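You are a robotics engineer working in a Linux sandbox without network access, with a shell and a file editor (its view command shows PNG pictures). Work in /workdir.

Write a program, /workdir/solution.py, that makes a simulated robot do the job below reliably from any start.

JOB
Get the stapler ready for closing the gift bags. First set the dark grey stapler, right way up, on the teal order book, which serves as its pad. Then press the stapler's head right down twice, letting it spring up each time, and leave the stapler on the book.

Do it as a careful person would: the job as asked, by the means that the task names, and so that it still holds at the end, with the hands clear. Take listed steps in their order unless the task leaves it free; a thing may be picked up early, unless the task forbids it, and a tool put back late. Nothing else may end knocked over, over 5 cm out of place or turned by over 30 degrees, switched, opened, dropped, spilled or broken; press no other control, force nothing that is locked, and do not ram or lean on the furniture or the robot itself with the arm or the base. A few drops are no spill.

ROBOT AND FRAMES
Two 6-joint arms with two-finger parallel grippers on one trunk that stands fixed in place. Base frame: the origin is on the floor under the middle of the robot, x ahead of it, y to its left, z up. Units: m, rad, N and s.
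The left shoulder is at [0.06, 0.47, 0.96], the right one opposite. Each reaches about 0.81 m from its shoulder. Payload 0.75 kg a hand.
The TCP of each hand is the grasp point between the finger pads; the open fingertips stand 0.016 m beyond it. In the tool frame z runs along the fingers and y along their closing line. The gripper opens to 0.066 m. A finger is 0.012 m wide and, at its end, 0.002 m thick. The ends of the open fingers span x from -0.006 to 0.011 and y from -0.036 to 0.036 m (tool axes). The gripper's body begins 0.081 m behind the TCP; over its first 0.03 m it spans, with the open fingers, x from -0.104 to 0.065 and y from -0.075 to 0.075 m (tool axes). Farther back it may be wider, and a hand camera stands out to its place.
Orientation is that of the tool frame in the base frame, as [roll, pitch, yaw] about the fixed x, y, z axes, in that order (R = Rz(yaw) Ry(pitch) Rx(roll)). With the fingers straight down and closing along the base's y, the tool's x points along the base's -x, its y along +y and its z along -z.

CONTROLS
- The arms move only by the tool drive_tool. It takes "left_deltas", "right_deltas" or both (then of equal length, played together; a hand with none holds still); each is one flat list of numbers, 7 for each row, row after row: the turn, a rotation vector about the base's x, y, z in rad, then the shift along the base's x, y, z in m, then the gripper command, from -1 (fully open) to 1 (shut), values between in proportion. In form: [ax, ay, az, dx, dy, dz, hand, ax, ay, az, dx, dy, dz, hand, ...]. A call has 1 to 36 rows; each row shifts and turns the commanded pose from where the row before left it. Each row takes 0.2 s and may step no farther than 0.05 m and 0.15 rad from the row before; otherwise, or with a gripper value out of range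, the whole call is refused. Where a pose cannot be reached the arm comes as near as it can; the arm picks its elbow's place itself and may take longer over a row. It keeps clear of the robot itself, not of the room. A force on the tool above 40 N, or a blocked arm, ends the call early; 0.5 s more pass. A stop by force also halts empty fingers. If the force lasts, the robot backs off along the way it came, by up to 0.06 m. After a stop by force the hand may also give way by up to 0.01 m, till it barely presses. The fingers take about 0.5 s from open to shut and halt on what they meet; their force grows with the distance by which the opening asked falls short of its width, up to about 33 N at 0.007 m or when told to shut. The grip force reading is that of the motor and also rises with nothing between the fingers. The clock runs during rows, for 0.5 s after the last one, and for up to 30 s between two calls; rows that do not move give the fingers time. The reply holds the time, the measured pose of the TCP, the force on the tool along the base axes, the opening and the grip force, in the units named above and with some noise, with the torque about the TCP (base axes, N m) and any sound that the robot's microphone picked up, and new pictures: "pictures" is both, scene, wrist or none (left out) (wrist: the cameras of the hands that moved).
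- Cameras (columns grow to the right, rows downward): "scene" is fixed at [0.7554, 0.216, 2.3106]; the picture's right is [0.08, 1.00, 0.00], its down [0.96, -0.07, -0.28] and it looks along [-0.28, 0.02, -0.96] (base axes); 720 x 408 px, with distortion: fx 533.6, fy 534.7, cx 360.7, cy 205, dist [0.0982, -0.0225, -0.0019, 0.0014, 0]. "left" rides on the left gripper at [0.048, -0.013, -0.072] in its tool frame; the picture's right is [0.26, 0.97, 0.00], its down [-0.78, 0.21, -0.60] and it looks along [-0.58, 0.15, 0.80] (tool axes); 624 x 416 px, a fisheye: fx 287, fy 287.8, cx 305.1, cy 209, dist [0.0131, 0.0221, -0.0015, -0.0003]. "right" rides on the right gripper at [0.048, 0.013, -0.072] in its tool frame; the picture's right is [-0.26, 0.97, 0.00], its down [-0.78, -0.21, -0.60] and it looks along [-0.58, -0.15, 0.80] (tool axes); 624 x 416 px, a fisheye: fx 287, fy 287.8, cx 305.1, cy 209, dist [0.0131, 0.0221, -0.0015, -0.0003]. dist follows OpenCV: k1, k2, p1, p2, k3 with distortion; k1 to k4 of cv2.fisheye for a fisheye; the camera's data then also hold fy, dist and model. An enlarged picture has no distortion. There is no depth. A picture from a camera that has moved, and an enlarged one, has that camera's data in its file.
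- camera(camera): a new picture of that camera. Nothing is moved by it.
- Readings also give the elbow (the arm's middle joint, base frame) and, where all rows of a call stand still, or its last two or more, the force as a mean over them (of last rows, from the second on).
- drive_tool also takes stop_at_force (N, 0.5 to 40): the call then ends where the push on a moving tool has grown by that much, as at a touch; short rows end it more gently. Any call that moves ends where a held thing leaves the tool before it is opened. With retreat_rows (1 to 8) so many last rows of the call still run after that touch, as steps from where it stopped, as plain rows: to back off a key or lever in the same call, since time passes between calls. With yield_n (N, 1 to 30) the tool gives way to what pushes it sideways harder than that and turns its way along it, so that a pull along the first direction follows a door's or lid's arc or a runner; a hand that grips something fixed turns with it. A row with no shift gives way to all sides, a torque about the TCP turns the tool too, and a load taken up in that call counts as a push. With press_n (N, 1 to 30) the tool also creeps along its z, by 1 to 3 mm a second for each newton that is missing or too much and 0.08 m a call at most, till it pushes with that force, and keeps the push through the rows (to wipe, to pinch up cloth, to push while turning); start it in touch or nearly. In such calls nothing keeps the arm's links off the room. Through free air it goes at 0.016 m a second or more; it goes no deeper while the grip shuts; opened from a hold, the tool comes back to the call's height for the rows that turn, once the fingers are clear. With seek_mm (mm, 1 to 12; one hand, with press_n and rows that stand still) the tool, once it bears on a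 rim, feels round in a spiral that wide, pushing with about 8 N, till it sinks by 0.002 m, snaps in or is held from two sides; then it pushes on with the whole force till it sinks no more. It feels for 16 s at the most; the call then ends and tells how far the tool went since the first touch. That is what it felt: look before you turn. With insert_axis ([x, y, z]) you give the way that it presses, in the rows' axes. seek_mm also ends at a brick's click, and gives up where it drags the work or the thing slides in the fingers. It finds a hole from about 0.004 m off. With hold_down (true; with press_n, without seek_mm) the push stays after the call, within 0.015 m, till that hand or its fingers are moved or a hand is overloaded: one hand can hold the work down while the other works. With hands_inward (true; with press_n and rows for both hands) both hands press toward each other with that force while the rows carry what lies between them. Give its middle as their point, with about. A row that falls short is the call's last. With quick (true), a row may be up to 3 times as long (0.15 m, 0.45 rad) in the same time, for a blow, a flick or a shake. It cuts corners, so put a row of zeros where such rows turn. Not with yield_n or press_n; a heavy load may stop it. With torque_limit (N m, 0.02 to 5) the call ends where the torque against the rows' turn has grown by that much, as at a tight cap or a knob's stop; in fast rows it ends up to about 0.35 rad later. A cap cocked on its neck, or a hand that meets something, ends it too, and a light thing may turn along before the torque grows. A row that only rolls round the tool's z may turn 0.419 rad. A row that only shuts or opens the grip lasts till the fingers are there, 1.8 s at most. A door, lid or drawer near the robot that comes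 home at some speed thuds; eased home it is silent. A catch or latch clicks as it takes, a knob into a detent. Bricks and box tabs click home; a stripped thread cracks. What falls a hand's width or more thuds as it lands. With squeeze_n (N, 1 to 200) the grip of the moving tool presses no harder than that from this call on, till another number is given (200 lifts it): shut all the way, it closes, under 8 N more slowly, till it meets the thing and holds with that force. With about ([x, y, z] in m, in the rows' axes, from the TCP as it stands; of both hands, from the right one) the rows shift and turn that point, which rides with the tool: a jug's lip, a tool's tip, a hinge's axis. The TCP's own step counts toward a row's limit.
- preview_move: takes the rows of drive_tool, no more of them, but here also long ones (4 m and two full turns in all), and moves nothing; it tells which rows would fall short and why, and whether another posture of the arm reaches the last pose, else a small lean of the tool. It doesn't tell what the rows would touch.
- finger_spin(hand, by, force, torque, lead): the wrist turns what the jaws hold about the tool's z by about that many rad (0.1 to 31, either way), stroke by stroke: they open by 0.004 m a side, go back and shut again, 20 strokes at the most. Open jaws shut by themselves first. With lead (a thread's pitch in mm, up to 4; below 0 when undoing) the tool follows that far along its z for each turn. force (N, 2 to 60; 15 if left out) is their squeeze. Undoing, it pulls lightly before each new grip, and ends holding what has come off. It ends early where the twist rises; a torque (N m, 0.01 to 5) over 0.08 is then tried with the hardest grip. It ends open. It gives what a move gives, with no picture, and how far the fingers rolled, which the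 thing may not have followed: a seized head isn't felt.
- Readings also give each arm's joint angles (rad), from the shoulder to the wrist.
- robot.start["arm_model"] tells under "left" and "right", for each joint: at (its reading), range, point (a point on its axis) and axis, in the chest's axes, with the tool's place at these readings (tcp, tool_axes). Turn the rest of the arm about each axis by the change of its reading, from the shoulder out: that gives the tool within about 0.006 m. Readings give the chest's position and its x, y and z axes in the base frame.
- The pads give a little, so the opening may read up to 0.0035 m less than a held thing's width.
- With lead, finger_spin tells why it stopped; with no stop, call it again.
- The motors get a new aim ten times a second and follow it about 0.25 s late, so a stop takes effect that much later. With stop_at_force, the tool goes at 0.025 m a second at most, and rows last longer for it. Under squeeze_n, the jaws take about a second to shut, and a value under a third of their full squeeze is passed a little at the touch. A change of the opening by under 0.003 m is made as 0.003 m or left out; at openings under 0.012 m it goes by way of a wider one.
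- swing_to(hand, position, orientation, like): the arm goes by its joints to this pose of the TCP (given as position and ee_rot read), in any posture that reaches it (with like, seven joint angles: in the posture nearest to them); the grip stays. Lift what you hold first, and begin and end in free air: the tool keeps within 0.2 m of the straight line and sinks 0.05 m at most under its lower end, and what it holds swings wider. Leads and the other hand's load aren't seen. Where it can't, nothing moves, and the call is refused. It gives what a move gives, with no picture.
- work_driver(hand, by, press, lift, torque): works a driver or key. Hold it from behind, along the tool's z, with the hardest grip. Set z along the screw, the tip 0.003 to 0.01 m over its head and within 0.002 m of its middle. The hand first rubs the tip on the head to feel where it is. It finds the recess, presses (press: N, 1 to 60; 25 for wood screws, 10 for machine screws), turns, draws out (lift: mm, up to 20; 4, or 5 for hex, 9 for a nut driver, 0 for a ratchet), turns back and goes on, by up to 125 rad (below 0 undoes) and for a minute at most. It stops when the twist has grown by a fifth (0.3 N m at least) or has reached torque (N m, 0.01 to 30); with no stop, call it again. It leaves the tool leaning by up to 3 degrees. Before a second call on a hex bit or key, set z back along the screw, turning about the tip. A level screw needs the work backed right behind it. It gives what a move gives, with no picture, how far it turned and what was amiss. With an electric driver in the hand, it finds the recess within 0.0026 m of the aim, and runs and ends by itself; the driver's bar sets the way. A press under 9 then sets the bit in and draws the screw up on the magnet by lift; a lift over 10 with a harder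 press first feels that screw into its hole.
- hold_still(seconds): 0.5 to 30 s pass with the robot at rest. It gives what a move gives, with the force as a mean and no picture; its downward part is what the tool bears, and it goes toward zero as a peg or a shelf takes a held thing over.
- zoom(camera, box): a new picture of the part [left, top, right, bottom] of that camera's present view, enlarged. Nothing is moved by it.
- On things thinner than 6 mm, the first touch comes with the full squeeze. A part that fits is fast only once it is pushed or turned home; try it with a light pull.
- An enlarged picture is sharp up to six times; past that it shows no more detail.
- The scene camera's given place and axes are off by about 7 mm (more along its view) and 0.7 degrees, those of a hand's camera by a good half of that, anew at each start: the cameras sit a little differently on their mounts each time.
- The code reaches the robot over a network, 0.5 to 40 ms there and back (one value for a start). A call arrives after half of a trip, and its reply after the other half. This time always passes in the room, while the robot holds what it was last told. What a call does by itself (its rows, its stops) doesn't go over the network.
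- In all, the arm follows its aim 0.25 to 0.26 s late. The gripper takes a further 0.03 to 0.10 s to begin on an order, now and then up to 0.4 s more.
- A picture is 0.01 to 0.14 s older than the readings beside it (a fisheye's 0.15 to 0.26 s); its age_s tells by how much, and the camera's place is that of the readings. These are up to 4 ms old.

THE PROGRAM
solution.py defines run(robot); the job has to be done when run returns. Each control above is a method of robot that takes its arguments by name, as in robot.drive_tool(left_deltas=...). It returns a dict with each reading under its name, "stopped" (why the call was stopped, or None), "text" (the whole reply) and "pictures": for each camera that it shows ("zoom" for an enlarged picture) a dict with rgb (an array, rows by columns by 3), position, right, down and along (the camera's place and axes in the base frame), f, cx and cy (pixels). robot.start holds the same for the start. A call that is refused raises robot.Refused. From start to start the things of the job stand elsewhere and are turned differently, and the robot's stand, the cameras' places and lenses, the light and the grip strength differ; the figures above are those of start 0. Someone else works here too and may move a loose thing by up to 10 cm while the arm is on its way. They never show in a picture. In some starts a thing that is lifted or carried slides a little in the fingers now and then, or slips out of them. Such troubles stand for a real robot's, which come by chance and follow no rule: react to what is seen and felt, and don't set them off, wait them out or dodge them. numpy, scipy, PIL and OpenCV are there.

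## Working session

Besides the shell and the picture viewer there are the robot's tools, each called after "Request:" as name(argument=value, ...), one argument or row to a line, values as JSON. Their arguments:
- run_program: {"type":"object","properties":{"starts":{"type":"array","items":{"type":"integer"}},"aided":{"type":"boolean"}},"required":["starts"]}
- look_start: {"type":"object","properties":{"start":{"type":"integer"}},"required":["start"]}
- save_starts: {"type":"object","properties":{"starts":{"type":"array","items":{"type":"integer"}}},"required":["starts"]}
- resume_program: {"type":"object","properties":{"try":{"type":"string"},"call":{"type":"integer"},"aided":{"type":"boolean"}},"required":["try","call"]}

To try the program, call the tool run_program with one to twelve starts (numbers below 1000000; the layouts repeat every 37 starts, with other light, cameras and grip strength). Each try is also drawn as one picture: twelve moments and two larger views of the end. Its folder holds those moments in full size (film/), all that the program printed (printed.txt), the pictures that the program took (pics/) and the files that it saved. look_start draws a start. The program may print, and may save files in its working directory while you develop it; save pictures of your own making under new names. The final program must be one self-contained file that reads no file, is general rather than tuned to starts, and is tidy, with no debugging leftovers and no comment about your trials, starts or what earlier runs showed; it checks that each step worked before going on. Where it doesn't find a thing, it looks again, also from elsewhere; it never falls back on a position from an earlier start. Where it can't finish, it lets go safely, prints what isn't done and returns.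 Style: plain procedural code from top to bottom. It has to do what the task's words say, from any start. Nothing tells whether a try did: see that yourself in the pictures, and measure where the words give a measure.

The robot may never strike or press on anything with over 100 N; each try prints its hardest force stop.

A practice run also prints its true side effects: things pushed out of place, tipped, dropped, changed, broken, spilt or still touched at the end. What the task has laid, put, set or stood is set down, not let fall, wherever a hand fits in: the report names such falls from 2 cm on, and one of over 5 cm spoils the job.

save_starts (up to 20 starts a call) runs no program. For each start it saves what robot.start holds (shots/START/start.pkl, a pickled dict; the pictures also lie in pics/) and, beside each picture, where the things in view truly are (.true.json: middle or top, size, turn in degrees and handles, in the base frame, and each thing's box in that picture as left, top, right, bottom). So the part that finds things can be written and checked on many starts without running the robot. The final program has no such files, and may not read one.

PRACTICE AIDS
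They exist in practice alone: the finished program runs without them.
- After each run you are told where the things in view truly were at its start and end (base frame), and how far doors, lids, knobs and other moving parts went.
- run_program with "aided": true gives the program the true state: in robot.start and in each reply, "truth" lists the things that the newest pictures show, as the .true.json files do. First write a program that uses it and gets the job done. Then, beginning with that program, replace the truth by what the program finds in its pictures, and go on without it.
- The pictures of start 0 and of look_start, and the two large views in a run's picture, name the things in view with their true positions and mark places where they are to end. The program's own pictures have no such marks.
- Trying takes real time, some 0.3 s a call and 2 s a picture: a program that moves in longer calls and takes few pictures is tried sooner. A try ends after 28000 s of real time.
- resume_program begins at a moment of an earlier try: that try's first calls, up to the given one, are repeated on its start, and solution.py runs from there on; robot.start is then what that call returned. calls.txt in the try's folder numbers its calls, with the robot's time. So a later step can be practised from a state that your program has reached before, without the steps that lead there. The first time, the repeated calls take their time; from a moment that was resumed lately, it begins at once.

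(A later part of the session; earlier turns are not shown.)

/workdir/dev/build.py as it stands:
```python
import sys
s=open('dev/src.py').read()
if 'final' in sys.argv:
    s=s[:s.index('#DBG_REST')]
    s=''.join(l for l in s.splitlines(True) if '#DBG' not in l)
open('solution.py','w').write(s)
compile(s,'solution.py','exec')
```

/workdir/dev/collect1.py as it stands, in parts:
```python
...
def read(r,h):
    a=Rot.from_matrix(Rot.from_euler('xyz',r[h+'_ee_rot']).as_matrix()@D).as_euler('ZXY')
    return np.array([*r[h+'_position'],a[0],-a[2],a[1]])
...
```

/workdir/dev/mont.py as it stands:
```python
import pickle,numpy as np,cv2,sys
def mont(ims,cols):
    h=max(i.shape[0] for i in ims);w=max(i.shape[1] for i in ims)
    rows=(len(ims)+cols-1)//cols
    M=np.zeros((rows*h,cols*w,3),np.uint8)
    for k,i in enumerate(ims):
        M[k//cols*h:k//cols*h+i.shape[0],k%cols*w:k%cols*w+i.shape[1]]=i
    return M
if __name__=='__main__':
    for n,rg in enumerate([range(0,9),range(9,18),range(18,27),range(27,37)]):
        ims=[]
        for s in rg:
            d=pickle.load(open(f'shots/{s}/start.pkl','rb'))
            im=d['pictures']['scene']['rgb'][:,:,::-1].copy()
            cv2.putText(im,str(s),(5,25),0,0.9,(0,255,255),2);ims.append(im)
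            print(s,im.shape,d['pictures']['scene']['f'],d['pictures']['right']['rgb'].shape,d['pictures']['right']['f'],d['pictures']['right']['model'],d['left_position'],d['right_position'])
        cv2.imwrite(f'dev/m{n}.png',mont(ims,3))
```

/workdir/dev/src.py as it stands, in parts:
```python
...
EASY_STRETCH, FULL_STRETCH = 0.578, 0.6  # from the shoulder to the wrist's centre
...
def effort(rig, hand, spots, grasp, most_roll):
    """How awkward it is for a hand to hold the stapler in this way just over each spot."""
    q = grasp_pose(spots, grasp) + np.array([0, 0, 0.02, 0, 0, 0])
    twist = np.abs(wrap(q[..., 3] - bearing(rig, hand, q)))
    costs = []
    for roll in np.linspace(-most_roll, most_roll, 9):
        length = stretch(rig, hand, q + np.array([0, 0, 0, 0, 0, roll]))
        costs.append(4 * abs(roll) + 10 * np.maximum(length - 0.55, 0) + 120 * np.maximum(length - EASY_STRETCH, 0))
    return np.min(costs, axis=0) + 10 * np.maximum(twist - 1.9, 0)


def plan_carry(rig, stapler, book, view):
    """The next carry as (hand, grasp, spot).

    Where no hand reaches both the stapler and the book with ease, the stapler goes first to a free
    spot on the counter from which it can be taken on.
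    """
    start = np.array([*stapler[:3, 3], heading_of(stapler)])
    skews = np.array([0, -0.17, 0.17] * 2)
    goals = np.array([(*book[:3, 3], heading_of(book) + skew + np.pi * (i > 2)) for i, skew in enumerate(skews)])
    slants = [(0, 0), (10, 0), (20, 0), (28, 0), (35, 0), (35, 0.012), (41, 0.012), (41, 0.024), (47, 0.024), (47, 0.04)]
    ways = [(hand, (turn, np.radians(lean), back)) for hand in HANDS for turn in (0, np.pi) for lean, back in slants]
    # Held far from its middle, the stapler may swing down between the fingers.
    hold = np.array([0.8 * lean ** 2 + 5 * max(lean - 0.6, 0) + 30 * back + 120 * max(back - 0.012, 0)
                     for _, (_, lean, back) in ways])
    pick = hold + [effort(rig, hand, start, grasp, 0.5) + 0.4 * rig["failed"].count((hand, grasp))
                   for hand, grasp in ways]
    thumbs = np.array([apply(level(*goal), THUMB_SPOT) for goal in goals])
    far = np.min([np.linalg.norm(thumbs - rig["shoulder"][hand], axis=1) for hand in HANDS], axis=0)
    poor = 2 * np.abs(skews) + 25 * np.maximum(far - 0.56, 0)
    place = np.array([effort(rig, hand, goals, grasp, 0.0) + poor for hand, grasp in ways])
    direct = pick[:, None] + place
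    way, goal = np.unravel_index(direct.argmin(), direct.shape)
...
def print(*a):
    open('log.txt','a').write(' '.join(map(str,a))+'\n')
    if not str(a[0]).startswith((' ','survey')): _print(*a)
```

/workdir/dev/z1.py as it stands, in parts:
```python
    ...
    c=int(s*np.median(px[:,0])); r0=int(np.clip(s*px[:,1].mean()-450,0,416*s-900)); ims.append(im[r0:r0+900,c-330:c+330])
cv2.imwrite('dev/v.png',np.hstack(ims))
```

```bash
cd /workdir; for s in 99 102 97 92 103; do echo == $s; grep " held " runs/025_start$s/log.txt | cut -c1-130 | grep -B2 -A1 -E ", 0\.9(2[0-9]?|3[0-2]?|7[0-9]?)\)"; done; sed -n 1,200p runs/025_start103/moves.txt | awk '/w 0.02|w 0.03/' | head -16 | cut -c1-170
```

```text
== 99
  v011 held        -0.1   0.0  -0.1   0.2   0.1  -0.0 sh 0.96 n 90  ([0.418, 0.058, 0.969], -60.0, 1, 0.951) -0.0 ([0.458, -0.066]
  v025 held        -2.2  -1.7  -0.2  -3.9   0.1   2.6 sh 0.63 n 70  ([0.471, 0.045, 0.966], -63.0, 0, 0.948) -0.0 ([0.458, -0.066]
  v026 held        -1.5  -1.7  -0.1  -4.0   0.1   2.6 sh 0.65 n 72  ([0.468, 0.038, 0.946], -63.0, 3, 0.925) -0.0 ([0.458, -0.066]
  v027 held        -2.6  -1.6  -0.3  -3.6   0.0   2.5 sh 0.65 n 74  ([0.469, 0.037, 0.974], -63.0, 2, 0.953) -0.0 ([0.458, -0.066]
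== 102
  v008 held         0.5  -0.8   1.0   0.3  -0.7   0.7 sh 0.95 n 93  ([0.522, 0.094, 0.967], -141.0, 0, 0.949) -0.0 ([0.355, -0.184
  v009 held         0.0  -0.0   0.2  -0.3  -0.0  -0.0 sh 0.94 n 92  ([0.518, 0.09, 0.965], -143.0, 1, 0.946) -0.0 ([0.355, -0.184]
  v010 held         0.2   0.0  -0.1   0.5   0.2  -0.0 sh 0.92 n 90  ([0.491, 0.081, 0.953], -149.0, 3, 0.931) -0.0 ([0.355, -0.184
  v011 held         0.0   0.0   0.6  -0.7   0.1  -0.0 sh 0.93 n 89  ([0.491, 0.08, 0.97], -149.0, 3, 0.949) -0.0 ([0.355, -0.184],
== 97
  v019 held        -0.1   0.9  -0.0   1.1  -2.9   0.2 sh 0.58 n 63  ([0.355, 0.009, 0.971], 90.0, 5, 0.951) -0.0 ([0.352, -0.133],
  v028 held        -0.6  -0.5   0.3  -0.4   0.3  -0.3 sh 0.96 n 135  ([0.354, 0.012, 0.972], 90.0, 0, 0.954) -0.0 ([0.352, -0.133]
  v029 held        -0.3  -0.1   0.3  -0.4   0.0  -0.3 sh 0.98 n 138  ([0.354, 0.004, 0.95], 91.0, 2, 0.93) -0.0 ([0.352, -0.133], 
  v030 held         0.2   0.0  -2.9   0.0  -0.4   0.2 sh 0.97 n 139  ([0.355, 0.005, 0.97], 92.0, 2, 0.952) -0.0 ([0.352, -0.133],
== 92
  v012 held        -0.0   0.0   0.1  -0.0  -0.2   0.1 sh 0.98 n 85  ([0.338, 0.086, 0.971], 165.0, 1, 0.953) -0.0 ([0.375, -0.121]
  v021 held         0.9  -0.3  -0.0  -0.1  -0.1   0.1 sh 0.98 n 113  ([0.337, 0.091, 0.967], 165.0, 0, 0.95) -0.0 ([0.375, -0.121]
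  v022 held         0.2  -0.0   0.2  -0.2   0.4  -0.2 sh 0.99 n 112  ([0.338, 0.082, 0.95], 165.0, 2, 0.93) -0.0 ([0.375, -0.121],
  v023 held         0.0  -0.0  -0.1   0.1  -0.1   0.1 sh 0.99 n 113  ([0.339, 0.082, 0.972], 166.0, 2, 0.952) -0.0 ([0.375, -0.121
== 103
  v014 held        -0.4   0.0  -0.3   0.2   0.3   0.0 sh 0.83 n 86  ([0.493, 0.031, 0.973], -168.0, 3, 0.952) -0.0 ([0.439, -0.096
  v015 held        -0.2  -0.0  -0.1  -0.2   0.0   0.0 sh 0.90 n 95  ([0.482, 0.008, 0.98], -159.0, 3, 0.961) -0.0 ([0.439, -0.096]
  v016 held        -0.1   0.1   0.0   0.2  -0.3  -0.1 sh 0.90 n 94  ([0.47, -0.016, 0.993], -151.0, 4, 0.972) -0.0 ([0.439, -0.096
  v017 held        -0.1   0.0  -0.0  -0.4   0.0   0.2 sh 0.89 n 95  ([0.46, -0.041, 0.976], -143.0, 4, 0.955) -0.0 ([0.439, -0.096
26.2 left cmd [ 0.563  0.176  0.96  -1.998  0.631  0.129] err [-0.3  0.6  0.4  0.3  0.4  0.2] F [-4.7, 3.3, 4.4] w 0.0291 str 0.583
27.1 left cmd [ 0.556  0.178  0.994 -1.998  0.631  0.129] err [  0.1   0.8 -21.5   0.6   0.6  -2.2] F [-10.4, 3.8, -9.1] w 0.0288 str 0.585
28.1 left cmd [ 0.556  0.178  1.016 -2.002  0.627  0.171] err [  1.4   0.6 -32.8   0.8   0.7  -3.6] F [6.1, -1.9, -8.7] w 0.0288 str 0.587
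28.8 left cmd [ 0.554  0.178  1.027 -2.006  0.627  0.193] err [  2.1   0.  -30.3   0.7   0.6  -3.5] F [30.2, -9.0, 0.7] w 0.0288 str 0.588
30.9 left cmd [ 0.55   0.169  1.022 -1.956  0.627  0.19 ] err [  2.4  -1.3 -27.7   0.2   0.6  -2.7] F [33.3, -11.3, 2.2] w 0.0288 str 0.580
33.4 left cmd [ 0.538  0.145  1.023 -1.817  0.629  0.181] err [  2.1  -0.9 -27.4   0.   -0.3  -2.7] F [29.8, -11.6, 2.5] w 0.0288 str 0.565
35.9 left cmd [ 0.526  0.12   1.023 -1.677  0.632  0.171] err [  2.   -1.3 -27.6  -0.3  -0.7  -2.4] F [26.5, -12.1, 0.0] w 0.0288 str 0.552
38.4 left cmd [ 0.514  0.095  1.022 -1.537  0.636  0.162] err [  2.6  -1.  -26.7  -0.2  -1.5  -2.3] F [25.5, -14.6, 0.9] w 0.0288 str 0.544
40.9 left cmd [ 0.501  0.07   1.022 -1.396  0.642  0.154] err [  1.6  -2.  -28.3  -0.3  -2.   -1.7] F [22.7, -16.1, 0.2] w 0.0288 str 0.536
43.4 left cmd [ 0.489  0.045  1.023 -1.255  0.65   0.145] err [  1.3  -2.  -28.9  -0.3  -2.5  -1. ] F [16.5, -12.7, -1.2] w 0.0288 str 0.534
45.9 left cmd [ 0.477  0.02   1.024 -1.114  0.66   0.133] err [ -0.7   0.5 -25.8  -0.2  -2.7  -0.4] F [-4.9, 4.9, -8.4] w 0.0288 str 0.535
48.4 left cmd [ 0.465 -0.005  1.019 -0.974  0.669  0.117] err [-2.1  0.8 -6.5  0.3 -1.   0.5] F [-15.5, 18.8, -7.5] w 0.0288 str 0.542
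50.9 left cmd [ 0.454 -0.03   1.001 -0.835  0.671  0.101] err [-2.8  0.8 -6.9  0.3 -1.   0.8] F [-14.6, 21.0, -6.8] w 0.0288 str 0.550
53.4 left cmd [ 0.443 -0.055  1.002 -0.697  0.673  0.084] err [-2.5  0.4 -7.8  0.3 -1.1  1. ] F [-13.9, 24.7, -6.6] w 0.0288 str 0.570
55.8 left cmd [ 0.432 -0.08   1.002 -0.564  0.678  0.072] err [-2.3 -0.4 -8.4  0.  -1.1  1.1] F [-14.2, 31.1, -9.3] w 0.0288 str 0.592
57.9 left cmd [ 0.431 -0.079  1.003 -0.556  0.678  0.074] err [-1.6 -0.8 -7.4  0.1 -1.1  1.1] F [-14.6, 32.0, -8.5] w 0.0288 str 0.593
```

```bash
cd /workdir; cp dev/src.py dev/src_v7.py; python3 dev/build.py final; wc solution.py; python3 -m pyflakes solution.py 2>&1 | head; awk 'length>115{print FILENAME": "FNR": "length}' solution.py; grep -n -i "dbg\|truth\|pickle\|open(" solution.py; python3 - <<'EOF'
import ast,re
s=open('/workdir/solution.py').read(); t=ast.parse(s)
names=[]
for n in t.body:
    if isinstance(n,ast.FunctionDef): names.append(n.name)
    if isinstance(n,ast.Assign):
        for x in ast.walk(n.targets[0]):
            if isinstance(x,ast.Name): names.append(x.id)
for n in names:
    if len(re.findall(r'\b'+n+r'\b',s))<2: print('unused',n)
for f in t.body:
    if isinstance(f,ast.FunctionDef):
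        st={x.id for x in ast.walk(f) if isinstance(x,ast.Name) and isinstance(x.ctx,ast.Store)}|{a.arg for a in f.args.args}
        ld={x.id for x in ast.walk(f) if isinstance(x,ast.Name) and isinstance(x.ctx,ast.Load)}
        if st-ld-{'_'}: print(f.name,st-ld)
EOF
tail -c 200 solution.py | cat -A | tail -3
```

```text
  895  5585 43098 solution.py
python3.13: No module named pyflakes
solution.py: 626: 116
solution.py: 639: 121
solution.py: 640: 117
unused run
        print("Not done: the stapler is not seen to stand on the book.")$
    if presses < 2:$
        print(f"Not done: the head was pressed right down {presses} of 2 times.")$
```

```bash
cd /workdir; python3 - <<'EOF'
s=open('dev/src.py').read()
def rep(a,b):
    global s
    assert a in s, a
    s=s.replace(a,b)
rep('''        costs.append(4 * abs(roll) + 10 * np.maximum(length - 0.55, 0) + 120 * np.maximum(length - EASY_STRETCH, 0))
''','''        strain = 10 * np.maximum(length - 0.55, 0) + 120 * np.maximum(length - EASY_STRETCH, 0)
        costs.append(4 * abs(roll) + strain)
''')
rep('''    slants = [(0, 0), (10, 0), (20, 0), (28, 0), (35, 0), (35, 0.012), (41, 0.012), (41, 0.024), (47, 0.024), (47, 0.04)]
    ways = [(hand, (turn, np.radians(lean), back)) for hand in HANDS for turn in (0, np.pi) for lean, back in slants]
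''','''    slants = [(0, 0), (10, 0), (20, 0), (28, 0), (35, 0),
              (35, 0.012), (41, 0.012), (41, 0.024), (47, 0.024), (47, 0.04)]
    ways = [(hand, (turn, np.radians(lean), back))
            for hand in HANDS for turn in (0, np.pi) for lean, back in slants]
''')
open('dev/src.py','w').write(s)
EOF
python3 dev/build.py final; awk 'length>115{print FILENAME": "FNR": "length}' solution.py; md5sum solution.py; sed -n 720,770p solution.py
```

```text
214a33a478a29b169ac197f74e9ff9c5  solution.py
    tool = frame((0, 0, height - goal[2, 3])) @ goal @ np.linalg.inv(held)
    q = tool_vector(tool, bearing(rig, hand, goal[:3, 3]))
    q[4] = np.clip(q[4], -0.3, 0.85)
    return tilted_to_reach(rig, hand, q, [], 0.2, limit=FULL_STRETCH - 0.008)


def carry(rig, hand, held, goal):
    """Lift the stapler and take it over the goal in short legs, watching how it sits in the fingers.

    Returns its last pose in the tool frame. Stops early if the stapler is lost.
    """
    arrivals, stride = 0, 0.01  # the first leg is the shortest, as the hand sags when the elbow starts to bend
    for _ in range(36):
        start, target = where(rig, hand), holding_pose(rig, hand, held, goal, COUNTER + CARRY_HEIGHT)
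        legs = np.ceil(max(np.linalg.norm((target - start)[:2]) / stride, abs(target[3] - start[3]) / 0.25))
        low = COUNTER + CARRY_HEIGHT - (tool_frame(start) @ held)[2, 3]
        if low > 0.012:
            settle(rig, hand, start + np.array([0, 0, low, 0, 0, 0]), tolerance=0.006, limit=EASY_STRETCH + 0.008)
        elif legs > 1:
            leg = start + (target - start) / legs
            leg[2] = start[2] + low
            settle(rig, hand, leg, tries=1, limit=EASY_STRETCH + 0.006)
            stride = 0.028
        else:
            settle(rig, hand, target, tolerance=0.005, tries=3)
            arrivals += 1
        if arrivals == 2 or not holding(rig, hand):
            break
        held = see_held(rig, hand, held)
    return held


def lower(rig, hand, target):
    """Sink at the target until the hand stops following and the stapler bears on something."""
    for _ in range(24):
        before, command = where(rig, hand), rig["command"][hand].copy()
        command[:3] += [*np.clip(0.5 * (target - before)[:2], -0.002, 0.002), -0.005]
        went = drive(rig, hand, command)
        height = where(rig, hand)[2]
        near = height < target[2] + 0.01
        bears = before[2] - height < 0.0028 and force(rig, hand)[2] > (11 if near else 18)
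        if bears or (near and not went) or not holding(rig, hand):
            return


def move_stapler(rig, stapler, book, view):
    """One carry: onto the book, or to a spot from which the book can be reached."""
    hand, grasp, spot = plan_carry(rig, stapler, book, view)
    stapler = pick_up(rig, hand, grasp, stapler)
    if stapler is None:
        print("The stapler could not be taken where it had been seen; looking again.")
```

Request:
run_program(
  starts=[1000,1003,1006,1009,1012,1015,1018,1021,1024,1027,1030,1033],
)

```text
start 1000: the program ran to its end; ended at 377 s after 255 calls; force stops 0; side effects: dark grey stapler was let fall 3 cm into its place; picture: runs/026_start1000/film.png
truly, at the start (base frame, m): dark grey stapler middle [0.447, 0.094, 0.937], turned 116.0 degrees; teal order book middle [0.497, -0.095, 0.924], turned 68.0 degrees; stapler head middle [0.451, 0.096, 0.952], turned to -0.0 degrees (shut 0.0, open 8.0)
truly, at the end (base frame, m): dark grey stapler middle [0.431, 0.016, 0.942], turned -50.0 degrees; teal order book middle [0.497, -0.095, 0.924], turned 68.0 degrees; stapler head middle [0.426, 0.017, 0.956], turned to -0.0 degrees (shut 0.0, open 8.0); wrapping paper sheet middle [0.656, 0.613, 0.92], its own corners [[0.454, 0.899, 0.92], [0.383, 0.394, 0.923], [0.858, 0.327, 0.92], [0.929, 0.832, 0.92]], 100% lying open
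truly, parts that move: stapler head turns from 0 (shut) to 8 (open) degrees: -0 at the start, -0 to -0 on the way, -0 at the end; top counter unit drawer slides from 0 (shut) to 455 (open) mm: 0 at the start, 0 to 0 on the way, 0 at the end
The stapler slipped from the fingers; looking for it.
The stapler could not be taken where it had been seen; looking again.
The stapler could not be taken where it had been seen; looking again.
The stapler could not be taken where it had been seen; looking again.
The stapler could not be taken where it had been seen; looking again.
The stapler could not be taken where it had been seen; looking again.
The stapler could not be taken where it had been seen; looking again.
The stapler could not be taken where it had been seen; looking again.
The stapler could not be taken where it had been seen; looking again.
The stapler could not be taken where it had been seen; looking again.
The stapler could not be taken where it had been seen; looking again.
Not done: the stapler is not seen to stand on the book.
Not done: the head was pressed right down 0 of 2 times.

start 1003: the program ran to its end; ended at 121 s after 121 calls; force stops 0; side effects: none; picture: runs/026_start1003/film.png
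truly, at the start (base frame, m): dark grey stapler middle [0.326, 0.177, 0.937], turned -180.0 degrees; teal order book middle [0.375, 0.005, 0.924], turned 90.0 degrees; stapler head middle [0.326, 0.181, 0.952], turned to -0.0 degrees (shut 0.0, open 8.0); pack of cards middle [0.59, 0.0, 0.929], turned -98.0 degrees
truly, at the end (base frame, m): dark grey stapler middle [0.386, 0.005, 0.946], turned -90.0 degrees; teal order book middle [0.375, 0.004, 0.924], turned 90.0 degrees; stapler head middle [0.382, 0.005, 0.961], turned to -0.0 degrees (shut 0.0, open 8.0); wrapping paper sheet middle [0.575, 0.612, 0.921], its own corners [[0.325, 0.914, 0.92], [0.346, 0.294, 0.92], [0.825, 0.31, 0.92], [0.805, 0.93, 0.921]], 100% lying open; wrapping paper sheet middle [0.585, 0.644, 0.921], its own corners [[0.333, 0.945, 0.92], [0.357, 0.326, 0.925], [0.836, 0.344, 0.92], [0.813, 0.963, 0.921]], 100% lying open; wrapping paper sheet middle [0.556, 0.713, 0.92], its own corners [[0.354, 0.999, 0.92], [0.283, 0.494, 0.923], [0.758, 0.427, 0.92], [0.829, 0.932, 0.92]], 100% lying open; folded wrapping sheet middle [0.573, 0.76, 0.923], its own corners [[0.332, 0.788, 0.922], [0.33, 0.843, 0.921], [0.81, 0.857, 0.922], [0.812, 0.801, 0.922]], 47% lying open; wrapping paper sheet middle [0.609, 0.708, 0.92], its own corners [[0.422, 1.046, 0.923], [0.322, 0.449, 0.92], [0.796, 0.37, 0.92], [0.895, 0.967, 0.92]], 100% lying open
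truly, parts that move: stapler head turns from 0 (shut) to 8 (open) degrees: -0 at the start, -0 to 8 on the way, -0 at the end
Done: the stapler stands on the book and its head was pressed twice.

start 1006: the program ran to its end; ended at 198 s after 196 calls; force stops 1, the hardest at 47 N; side effects: none; picture: runs/026_start1006/film.png
truly, at the start (base frame, m): dark grey stapler middle [0.405, 0.029, 0.937], turned 48.0 degrees; teal order book middle [0.479, -0.156, 0.924], turned -9.0 degrees; stapler head middle [0.408, 0.026, 0.952], turned to -0.0 degrees (shut 0.0, open 8.0); toy car middle [0.63, -0.22, 0.951], turned -70.0 degrees; pack of cards middle [0.64, -0.1, 0.929], turned -98.0 degrees
truly, at the end (base frame, m): dark grey stapler middle [0.477, -0.157, 0.946], turned -8.0 degrees; teal order book middle [0.479, -0.156, 0.924], turned -9.0 degrees; stapler head middle [0.476, -0.161, 0.961], turned to -0.0 degrees (shut 0.0, open 8.0); wrapping paper sheet middle [0.625, 0.512, 0.921], its own corners [[0.375, 0.814, 0.92], [0.396, 0.194, 0.92], [0.875, 0.21, 0.92], [0.855, 0.83, 0.921]], 100% lying open; wrapping paper sheet middle [0.635, 0.544, 0.921], its own corners [[0.383, 0.845, 0.92], [0.407, 0.226, 0.925], [0.886, 0.244, 0.92], [0.863, 0.863, 0.921]], 100% lying open
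truly, parts that move: stapler head turns from 0 (shut) to 8 (open) degrees: -0 at the start, -0 to 8 on the way, -0 at the end
The stapler could not be taken where it had been seen; looking again.
Done: the stapler stands on the book and its head was pressed twice.

start 1009: the program ran to its end; ended at 207 s after 210 calls; force stops 0; side effects: none; picture: runs/026_start1009/film.png
truly, at the start (base frame, m): dark grey stapler middle [0.513, 0.186, 0.937], turned 70.0 degrees; teal order book middle [0.478, -0.061, 0.924], turned -26.0 degrees; stapler head middle [0.517, 0.185, 0.952], turned to -0.0 degrees (shut 0.0, open 8.0); wrapping paper sheet middle [0.606, 0.713, 0.92], its own corners [[0.404, 0.999, 0.92], [0.333, 0.494, 0.923], [0.808, 0.427, 0.92], [0.88, 0.932, 0.92]], 100% lying open; toy car middle [0.63, -0.12, 0.951], turned -70.0 degrees; folded wrapping sheet middle [0.623, 0.76, 0.923], its own corners [[0.382, 0.788, 0.922], [0.38, 0.843, 0.921], [0.86, 0.857, 0.922], [0.862, 0.801, 0.922]], 47% lying open; pack of cards middle [0.64, 0.0, 0.929], turned -98.0 degrees; wrapping paper sheet middle [0.635, 0.644, 0.921], its own corners [[0.383, 0.945, 0.92], [0.407, 0.326, 0.925], [0.887, 0.344, 0.92], [0.863, 0.963, 0.921]], 100% lying open; wrapping paper sheet middle [0.625, 0.612, 0.921], its own corners [[0.375, 0.914, 0.92], [0.396, 0.294, 0.92], [0.875, 0.31, 0.92], [0.855, 0.93, 0.921]], 100% lying open; wrapping paper sheet middle [0.659, 0.708, 0.92], its own corners [[0.472, 1.046, 0.923], [0.372, 0.449, 0.92], [0.846, 0.37, 0.92], [0.946, 0.967, 0.92]], 100% lying open
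truly, at the end (base frame, m): dark grey stapler middle [0.489, -0.046, 0.946], turned -27.0 degrees; teal order book middle [0.478, -0.061, 0.924], turned -26.0 degrees; stapler head middle [0.487, -0.05, 0.961], turned to -0.0 degrees (shut 0.0, open 8.0); wrapping paper sheet middle [0.625, 0.612, 0.921], its own corners [[0.375, 0.914, 0.92], [0.396, 0.294, 0.92], [0.875, 0.31, 0.92], [0.855, 0.93, 0.921]], 100% lying open; wrapping paper sheet middle [0.635, 0.644, 0.921], its own corners [[0.383, 0.945, 0.92], [0.407, 0.326, 0.925], [0.887, 0.344, 0.92], [0.863, 0.963, 0.921]], 100% lying open; wrapping paper sheet middle [0.606, 0.713, 0.92], its own corners [[0.404, 0.999, 0.92], [0.333, 0.494, 0.923], [0.808, 0.427, 0.92], [0.88, 0.932, 0.92]], 100% lying open
truly, parts that move: stapler head turns from 0 (shut) to 8 (open) degrees: -0 at the start, -0 to 8 on the way, -0 at the end; top counter unit drawer slides from 0 (shut) to 455 (open) mm: 0 at the start, 0 to 0 on the way, 0 at the end
The stapler slipped from the fingers; looking for it.
Done: the stapler stands on the book and its head was pressed twice.

start 1012: the program ran to its end; ended at 166 s after 164 calls; force stops 2, the hardest at 48 N; side effects: none; picture: runs/026_start1012/film.png
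truly, at the start (base frame, m): dark grey stapler middle [0.417, 0.112, 0.937], turned -48.0 degrees; teal order book middle [0.396, -0.052, 0.924], turned 103.0 degrees; stapler head middle [0.414, 0.109, 0.952], turned to -0.0 degrees (shut 0.0, open 8.0); toy car middle [0.58, -0.12, 0.951], turned -70.0 degrees; pack of cards middle [0.59, 0.0, 0.929], turned -98.0 degrees
truly, at the end (base frame, m): dark grey stapler middle [0.398, -0.051, 0.946], turned -77.0 degrees; teal order book middle [0.396, -0.052, 0.924], turned 103.0 degrees; stapler head middle [0.395, -0.052, 0.961], turned to -0.0 degrees (shut 0.0, open 8.0)
truly, parts that move: stapler head turns from 0 (shut) to 8 (open) degrees: -0 at the start, -0 to 8 on the way, -0 at the end
Done: the stapler stands on the book and its head was pressed twice.

start 1015: the program ran to its end; ended at 195 s after 199 calls; force stops 1, the hardest at 43 N; side effects: none; picture: runs/026_start1015/film.png
truly, at the start (base frame, m): dark grey stapler middle [0.481, 0.113, 0.937], turned -74.0 degrees; teal order book middle [0.413, -0.13, 0.924], turned 180.0 degrees; stapler head middle [0.477, 0.112, 0.952], turned to -0.0 degrees (shut 0.0, open 8.0); wrapping paper sheet middle [0.606, 0.663, 0.92], its own corners [[0.404, 0.949, 0.92], [0.333, 0.444, 0.923], [0.808, 0.377, 0.92], [0.879, 0.882, 0.92]], 100% lying open; folded wrapping sheet middle [0.623, 0.71, 0.923], its own corners [[0.382, 0.738, 0.922], [0.38, 0.793, 0.921], [0.86, 0.807, 0.922], [0.862, 0.751, 0.922]], 47% lying open; wrapping paper sheet middle [0.635, 0.594, 0.921], its own corners [[0.383, 0.895, 0.92], [0.407, 0.276, 0.925], [0.886, 0.294, 0.92], [0.863, 0.913, 0.921]], 100% lying open; wrapping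 paper sheet middle [0.659, 0.658, 0.92], its own corners [[0.472, 0.996, 0.923], [0.372, 0.399, 0.92], [0.846, 0.32, 0.92], [0.945, 0.917, 0.92]], 100% lying open; wrapping paper sheet middle [0.625, 0.562, 0.921], its own corners [[0.375, 0.864, 0.92], [0.396, 0.244, 0.92], [0.875, 0.26, 0.92], [0.855, 0.88, 0.921]], 100% lying open; toy car middle [0.63, -0.17, 0.951], turned -70.0 degrees; pack of cards middle [0.64, -0.05, 0.929], turned -98.0 degrees
truly, at the end (base frame, m): dark grey stapler middle [0.422, -0.122, 0.946], turned 180.0 degrees; teal order book middle [0.414, -0.13, 0.924], turned 180.0 degrees; stapler head middle [0.422, -0.118, 0.961], turned to -0.0 degrees (shut 0.0, open 8.0); wrapping paper sheet middle [0.625, 0.562, 0.921], its own corners [[0.375, 0.864, 0.92], [0.396, 0.244, 0.92], [0.875, 0.26, 0.92], [0.855, 0.88, 0.921]], 100% lying open; wrapping paper sheet middle [0.635, 0.594, 0.921], its own corners [[0.383, 0.895, 0.92], [0.407, 0.276, 0.925], [0.886, 0.294, 0.92], [0.863, 0.913, 0.921]], 100% lying open
truly, parts that move: stapler head turns from 0 (shut) to 8 (open) degrees: -0 at the start, -0 to 8 on the way, -0 at the end; top counter unit drawer slides from 0 (shut) to 455 (open) mm: 0 at the start, 0 to 0 on the way, 0 at the end
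Done: the stapler stands on the book and its head was pressed twice.

start 1018: the program ran to its end; ended at 187 s after 186 calls; force stops 0; side effects: none; picture: runs/026_start1018/film.png
truly, at the start (base frame, m): dark grey stapler middle [0.549, 0.134, 0.937], turned 168.0 degrees; teal order book middle [0.381, -0.01, 0.924], turned -52.0 degrees; stapler head middle [0.55, 0.138, 0.952], turned to -0.0 degrees (shut 0.0, open 8.0); toy car middle [0.58, -0.12, 0.951], turned -70.0 degrees; pack of cards middle [0.59, 0.0, 0.929], turned -98.0 degrees
truly, at the end (base frame, m): dark grey stapler middle [0.384, -0.009, 0.946], turned -52.0 degrees; teal order book middle [0.381, -0.009, 0.924], turned -52.0 degrees; stapler head middle [0.381, -0.011, 0.961], turned to -0.0 degrees (shut 0.0, open 8.0); wrapping paper sheet middle [0.575, 0.612, 0.921], its own corners [[0.325, 0.914, 0.92], [0.346, 0.294, 0.92], [0.825, 0.31, 0.92], [0.805, 0.93, 0.921]], 100% lying open; wrapping paper sheet middle [0.585, 0.644, 0.921], its own corners [[0.333, 0.945, 0.92], [0.357, 0.326, 0.925], [0.836, 0.344, 0.92], [0.813, 0.963, 0.921]], 100% lying open; wrapping paper sheet middle [0.556, 0.713, 0.92], its own corners [[0.354, 0.999, 0.92], [0.283, 0.494, 0.923], [0.758, 0.427, 0.92], [0.829, 0.932, 0.92]], 100% lying open; folded wrapping sheet middle [0.573, 0.76, 0.923], its own corners [[0.332, 0.788, 0.922], [0.33, 0.843, 0.921], [0.81, 0.857, 0.922], [0.812, 0.801, 0.922]], 47% lying open; wrapping paper sheet middle [0.609, 0.708, 0.92], its own corners [[0.422, 1.046, 0.923], [0.322, 0.449, 0.92], [0.796, 0.37, 0.92], [0.895, 0.967, 0.92]], 100% lying open
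truly, parts that move: stapler head turns from 0 (shut) to 8 (open) degrees: -0 at the start, -0 to 8 on the way, -0 at the end
Done: the stapler stands on the book and its head was pressed twice.

start 1021: the program ran to its end; ended at 127 s after 129 calls; force stops 0; side effects: none; picture: runs/026_start1021/film.png
truly, at the start (base frame, m): dark grey stapler middle [0.566, 0.121, 0.937], turned -132.0 degrees; teal order book middle [0.415, -0.042, 0.924], turned 83.0 degrees; stapler head middle [0.563, 0.124, 0.952], turned to -0.0 degrees (shut 0.0, open 8.0); toy car middle [0.63, -0.17, 0.951], turned -70.0 degrees; pack of cards middle [0.64, -0.05, 0.929], turned -98.0 degrees
truly, at the end (base frame, m): dark grey stapler middle [0.41, -0.038, 0.946], turned -109.0 degrees; teal order book middle [0.415, -0.042, 0.924], turned 83.0 degrees; stapler head middle [0.406, -0.037, 0.961], turned to -0.0 degrees (shut 0.0, open 8.0); wrapping paper sheet middle [0.625, 0.562, 0.921], its own corners [[0.375, 0.864, 0.92], [0.396, 0.244, 0.92], [0.875, 0.26, 0.92], [0.855, 0.88, 0.921]], 100% lying open; wrapping paper sheet middle [0.606, 0.663, 0.92], its own corners [[0.404, 0.949, 0.92], [0.333, 0.444, 0.923], [0.808, 0.377, 0.92], [0.879, 0.882, 0.92]], 100% lying open; wrapping paper sheet middle [0.635, 0.594, 0.921], its own corners [[0.383, 0.895, 0.92], [0.407, 0.276, 0.925], [0.886, 0.294, 0.92], [0.863, 0.913, 0.921]], 100% lying open
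truly, parts that move: stapler head turns from 0 (shut) to 8 (open) degrees: -0 at the start, -0 to 8 on the way, -0 at the end; top counter unit drawer slides from 0 (shut) to 455 (open) mm: 0 at the start, 0 to 0 on the way, 0 at the end
Done: the stapler stands on the book and its head was pressed twice.

start 1024: the program ran to its end; ended at 171 s after 177 calls; force stops 0; side effects: none; picture: runs/026_start1024/film.png
truly, at the start (base frame, m): dark grey stapler middle [0.454, 0.102, 0.937], turned -77.0 degrees; teal order book middle [0.458, -0.066, 0.924], turned -57.0 degrees; stapler head middle [0.45, 0.101, 0.952], turned to -0.0 degrees (shut 0.0, open 8.0); pack of cards middle [0.64, -0.15, 0.929], turned -98.0 degrees; toy car middle [0.63, -0.27, 0.951], turned -70.0 degrees
truly, at the end (base frame, m): dark grey stapler middle [0.464, -0.064, 0.946], turned -57.0 degrees; teal order book middle [0.458, -0.066, 0.924], turned -57.0 degrees; stapler head middle [0.461, -0.066, 0.961], turned to -0.0 degrees (shut 0.0, open 8.0); wrapping paper sheet middle [0.606, 0.563, 0.92], its own corners [[0.404, 0.849, 0.92], [0.333, 0.344, 0.923], [0.808, 0.277, 0.92], [0.879, 0.782, 0.92]], 100% lying open; wrapping paper sheet middle [0.625, 0.462, 0.921], its own corners [[0.375, 0.764, 0.92], [0.396, 0.144, 0.92], [0.875, 0.16, 0.92], [0.855, 0.78, 0.921]], 100% lying open; folded wrapping sheet middle [0.623, 0.61, 0.923], its own corners [[0.382, 0.638, 0.922], [0.38, 0.693, 0.921], [0.86, 0.707, 0.922], [0.862, 0.652, 0.922]], 47% lying open; wrapping paper sheet middle [0.635, 0.494, 0.921], its own corners [[0.383, 0.795, 0.92], [0.407, 0.176, 0.925], [0.886, 0.194, 0.92], [0.863, 0.813, 0.921]], 100% lying open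; wrapping paper sheet middle [0.659, 0.558, 0.92], its own corners [[0.472, 0.896, 0.923], [0.372, 0.299, 0.92], [0.846, 0.22, 0.92], [0.945, 0.817, 0.92]], 100% lying open
truly, parts that move: stapler head turns from 0 (shut) to 8 (open) degrees: -0 at the start, -0 to 8 on the way, -0 at the end; top counter unit drawer slides from 0 (shut) to 455 (open) mm: 0 at the start, 0 to 0 on the way, 0 at the end
Done: the stapler stands on the book and its head was pressed twice.

start 1027: the program ran to its end; ended at 176 s after 185 calls; force stops 0; side effects: none; picture: runs/026_start1027/film.png
truly, at the start (base frame, m): dark grey stapler middle [0.52, 0.093, 0.937], turned -142.0 degrees; teal order book middle [0.355, -0.184, 0.924], turned -5.0 degrees; stapler head middle [0.518, 0.096, 0.952], turned to -0.0 degrees (shut 0.0, open 8.0); folded wrapping sheet middle [0.573, 0.66, 0.923], its own corners [[0.332, 0.688, 0.922], [0.33, 0.743, 0.921], [0.81, 0.757, 0.922], [0.812, 0.701, 0.922]], 47% lying open; wrapping paper sheet middle [0.556, 0.613, 0.92], its own corners [[0.354, 0.899, 0.92], [0.283, 0.394, 0.923], [0.758, 0.327, 0.92], [0.829, 0.832, 0.92]], 100% lying open; wrapping paper sheet middle [0.609, 0.608, 0.92], its own corners [[0.422, 0.946, 0.923], [0.322, 0.349, 0.92], [0.796, 0.27, 0.92], [0.895, 0.867, 0.92]], 100% lying open; wrapping paper sheet middle [0.585, 0.544, 0.921], its own corners [[0.333, 0.845, 0.92], [0.357, 0.226, 0.925], [0.836, 0.244, 0.92], [0.813, 0.863, 0.921]], 100% lying open; pack of cards middle [0.59, -0.1, 0.929], turned -98.0 degrees; toy car middle [0.58, -0.22, 0.951], turned -70.0 degrees; wrapping paper sheet middle [0.575, 0.512, 0.921], its own corners [[0.325, 0.814, 0.92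], [0.346, 0.194, 0.92], [0.825, 0.21, 0.92], [0.805, 0.83, 0.921]], 100% lying open
truly, at the end (base frame, m): dark grey stapler middle [0.359, -0.18, 0.946], turned 175.0 degrees; teal order book middle [0.355, -0.184, 0.924], turned -5.0 degrees; stapler head middle [0.359, -0.177, 0.961], turned to -0.0 degrees (shut 0.0, open 8.0); wrapping paper sheet middle [0.556, 0.613, 0.92], its own corners [[0.354, 0.899, 0.92], [0.283, 0.394, 0.923], [0.758, 0.327, 0.92], [0.829, 0.832, 0.92]], 100% lying open; wrapping paper sheet middle [0.575, 0.512, 0.921], its own corners [[0.325, 0.814, 0.92], [0.346, 0.194, 0.92], [0.825, 0.21, 0.92], [0.805, 0.83, 0.921]], 100% lying open; wrapping paper sheet middle [0.585, 0.544, 0.921], its own corners [[0.333, 0.845, 0.92], [0.357, 0.226, 0.925], [0.836, 0.244, 0.92], [0.813, 0.863, 0.921]], 100% lying open; folded wrapping sheet middle [0.573, 0.66, 0.923], its own corners [[0.332, 0.688, 0.922], [0.33, 0.743, 0.921], [0.81, 0.757, 0.922], [0.812, 0.701, 0.922]], 47% lying open; wrapping paper sheet middle [0.609, 0.608, 0.92], its own corners [[0.422, 0.946, 0.923], [0.322, 0.349, 0.92], [0.796, 0.27, 0.92], [0.895, 0.867, 0.92]], 100% lying open
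truly, parts that move: stapler head turns from 0 (shut) to 8 (open) degrees: -0 at the start, -0 to 8 on the way, -0 at the end
Done: the stapler stands on the book and its head was pressed twice.

start 1030: the program ran to its end; ended at 181 s after 170 calls; force stops 0; side effects: none; picture: runs/026_start1030/film.png
truly, at the start (base frame, m): dark grey stapler middle [0.431, 0.116, 0.937], turned -40.0 degrees; teal order book middle [0.519, -0.082, 0.924], turned -29.0 degrees; stapler head middle [0.428, 0.113, 0.952], turned to -0.0 degrees (shut 0.0, open 8.0); toy car middle [0.68, -0.12, 0.951], turned -70.0 degrees
truly, at the end (base frame, m): dark grey stapler middle [0.525, -0.074, 0.946], turned -28.0 degrees; teal order book middle [0.519, -0.082, 0.924], turned -29.0 degrees; stapler head middle [0.523, -0.078, 0.961], turned to -0.0 degrees (shut 0.0, open 8.0)
truly, parts that move: stapler head turns from 0 (shut) to 8 (open) degrees: -0 at the start, -0 to 8 on the way, -0 at the end; top counter unit drawer slides from 0 (shut) to 455 (open) mm: 0 at the start, 0 to 0 on the way, 0 at the end
The stapler could not be taken where it had been seen; looking again.
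The stapler slipped from the fingers; looking for it.
Done: the stapler stands on the book and its head was pressed twice.

start 1033: the program ran to its end; ended at 139 s after 128 calls; force stops 0; side effects: none; picture: runs/026_start1033/film.png
truly, at the start (base frame, m): dark grey stapler middle [0.352, 0.162, 0.937], turned -59.0 degrees; teal order book middle [0.384, 0.004, 0.924], turned 70.0 degrees; stapler head middle [0.349, 0.16, 0.952], turned to -0.0 degrees (shut 0.0, open 8.0); wrapping paper sheet middle [0.575, 0.612, 0.921], its own corners [[0.325, 0.914, 0.92], [0.346, 0.294, 0.92], [0.825, 0.31, 0.92], [0.805, 0.93, 0.921]], 100% lying open; wrapping paper sheet middle [0.585, 0.644, 0.921], its own corners [[0.333, 0.945, 0.92], [0.357, 0.326, 0.925], [0.836, 0.344, 0.92], [0.813, 0.963, 0.921]], 100% lying open; coin middle [0.726, 0.17, 0.921], turned -10.0 degrees; coin middle [0.75, 0.21, 0.921], turned -90.0 degrees; pack of cards middle [0.59, 0.0, 0.929], turned -98.0 degrees; coin middle [0.765, 0.19, 0.921], turned -50.0 degrees
truly, at the end (base frame, m): dark grey stapler middle [0.387, -0.015, 0.946], turned -108.0 degrees; teal order book middle [0.384, 0.004, 0.924], turned 70.0 degrees; stapler head middle [0.384, -0.014, 0.961], turned to -0.0 degrees (shut 0.0, open 8.0); wrapping paper sheet middle [0.575, 0.612, 0.921], its own corners [[0.325, 0.914, 0.92], [0.346, 0.294, 0.92], [0.825, 0.31, 0.92], [0.805, 0.93, 0.921]], 100% lying open; wrapping paper sheet middle [0.585, 0.644, 0.921], its own corners [[0.333, 0.945, 0.92], [0.357, 0.326, 0.925], [0.836, 0.344, 0.92], [0.813, 0.963, 0.921]], 100% lying open; wrapping paper sheet middle [0.556, 0.713, 0.92], its own corners [[0.354, 0.999,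 0.92], [0.283, 0.494, 0.923], [0.758, 0.427, 0.92], [0.829, 0.932, 0.92]], 100% lying open; folded wrapping sheet middle [0.573, 0.76, 0.923], its own corners [[0.332, 0.788, 0.922], [0.33, 0.843, 0.921], [0.81, 0.857, 0.922], [0.812, 0.801, 0.922]], 47% lying open; wrapping paper sheet middle [0.609, 0.708, 0.92], its own corners [[0.422, 1.046, 0.923], [0.322, 0.449, 0.92], [0.796, 0.37, 0.92], [0.895, 0.967, 0.92]], 100% lying open
truly, parts that move: stapler head turns from 0 (shut) to 8 (open) degrees: -0 at the start, -0 to 8 on the way, -0 at the end
Done: the stapler stands on the book and its head was pressed twice.
```

View /workdir/runs/026_start1000/film.png

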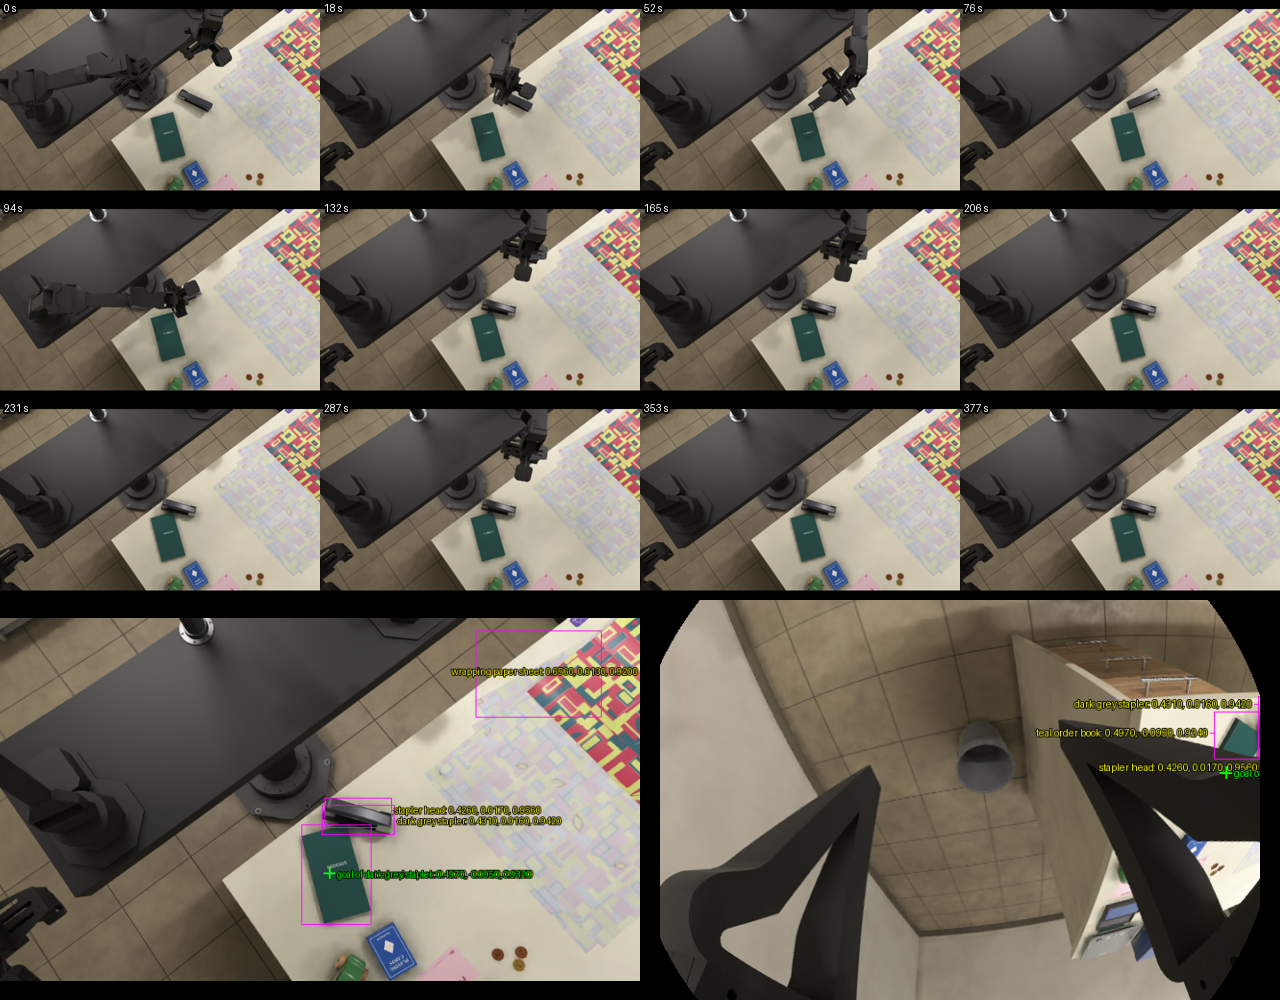

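```bash
cd /workdir; ls runs/026_start1000 runs/026_start1000/pics | grep -v json | tr '\n' ' '; sed -n 95,150p runs/026_start1000/calls.txt | cut -c1-160
```

```text
runs/026_start1000: calls.txt film film.png pics printed.txt solution.py  runs/026_start1000/pics: 000_left.png 000_right.png 000_scene.png 004_scene.png 005_zoom.png 006_zoom.png 010_left.png 015_left.png 018_left.png 021_left.png 027_left.png 031_left.png 034_left.png 037_left.png 041_left.png 044_left.png 048_left.png 051_left.png 055_left.png 058_left.png 062_left.png 065_left.png 089_scene.png 090_zoom.png 091_zoom.png 095_right.png 098_right.png 102_right.png 105_right.png 111_right.png 114_right.png 118_right.png 121_right.png 125_right.png 132_scene.png 133_zoom.png 134_zoom.png 135_zoom.png 136_zoom.png 140_right.png 145_left.png 150_right.png 152_scene.png 153_zoom.png 154_zoom.png 155_zoom.png 156_zoom.png 160_right.png 165_left.png 170_right.png 172_scene.png 173_zoom.png 174_zoom.png 175_zoom.png 176_zoom.png 179_right.png 182_scene.png 183_zoom.png 184_zoom.png 185_zoom.png 186_zoom.png 189_right.png 192_scene.png 193_zoom.png 194_zoom.png 195_zoom.png 196_zoom.png 199_right.png 202_scene.png 203_zoom.png 204_zoom.png 205_zoom.png 206_zoom.png 209_right.png 212_scene.png 213_zoom.png 214_zoom.png 215_zoom.png 216_zoom.png 219_right.png 224_left.png 229_right.png 231_scene.png 232_zoom.png 233_zoom.png 234_zoom.png 235_zoom.png 238_right.png 243_left.png 247_right.png 250_scene.png 251_zoom.png 252_zoom.png 253_zoom.png 254_zoom.png 257_right.png 259_scene.png 260_zoom.png 261_zoom.png 262_zoom.png 263_zoom.png 266_right.png 271_left.png 275_right.png 278_scene.png 279_zoom.png 280_zoom.png 281_zoom.png 282_zoom.png 285_right.png 290_left.png 95 95.8 s camera
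96 97.0 s drive_tool
97 98.0 s hold_still
98 98.1 s camera
99 99.1 s drive_tool
100 100.1 s hold_still
101 100.1 s camera
102 101.8 s drive_tool
103 102.8 s hold_still
104 102.8 s camera
105 104.5 s drive_tool
106 105.5 s hold_still
107 105.5 s camera
108 106.6 s drive_tool
109 108.0 s drive_tool
110 108.7 s drive_tool
111 109.6 s drive_tool
112 113.4 s drive_tool
113 113.4 s camera
114 113.6 s zoom
115 114.8 s zoom
116 116.2 s zoom
117 117.5 s zoom
118 120.7 s drive_tool
119 121.8 s hold_still
120 121.8 s camera
121 124.8 s drive_tool
122 131.6 s drive_tool
123 132.7 s hold_still
124 132.7 s camera
125 135.7 s drive_tool
126 141.2 s drive_tool
127 142.2 s hold_still
128 142.2 s camera
129 147.2 s drive_tool
130 147.2 s camera
131 147.4 s zoom
132 148.9 s zoom
133 150.2 s zoom
134 151.5 s zoom
135 154.7 s drive_tool
136 155.7 s hold_still
137 155.7 s camera
138 158.7 s drive_tool
139 165.5 s drive_tool
140 166.5 s hold_still
141 166.5 s camera
142 169.5 s drive_tool
143 174.9 s drive_tool
144 176.0 s hold_still
145 176.0 s camera
146 181.1 s drive_tool
147 181.1 s camera
148 181.3 s zoom
149 182.6 s zoom
150 183.9 s zoom
```

```bash
cd /workdir; python3 - <<'EOF'
import cv2,numpy as np,sys
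sys.path.insert(0,'dev')
from mont import mont
p='runs/026_start1000/pics/'
ims=[]
for n in ['133_zoom','140_right','145_left','150_right','179_right','189_right']:
    im=cv2.imread(p+n+'.png'); im=cv2.resize(im,(int(im.shape[1]*416/im.shape[0]),416)); cv2.putText(im,n,(5,20),0,0.7,(0,0,255),2); ims.append(im)
cv2.imwrite('dev/v.png',mont(ims,2))
EOF
```

```text
(no output)
```

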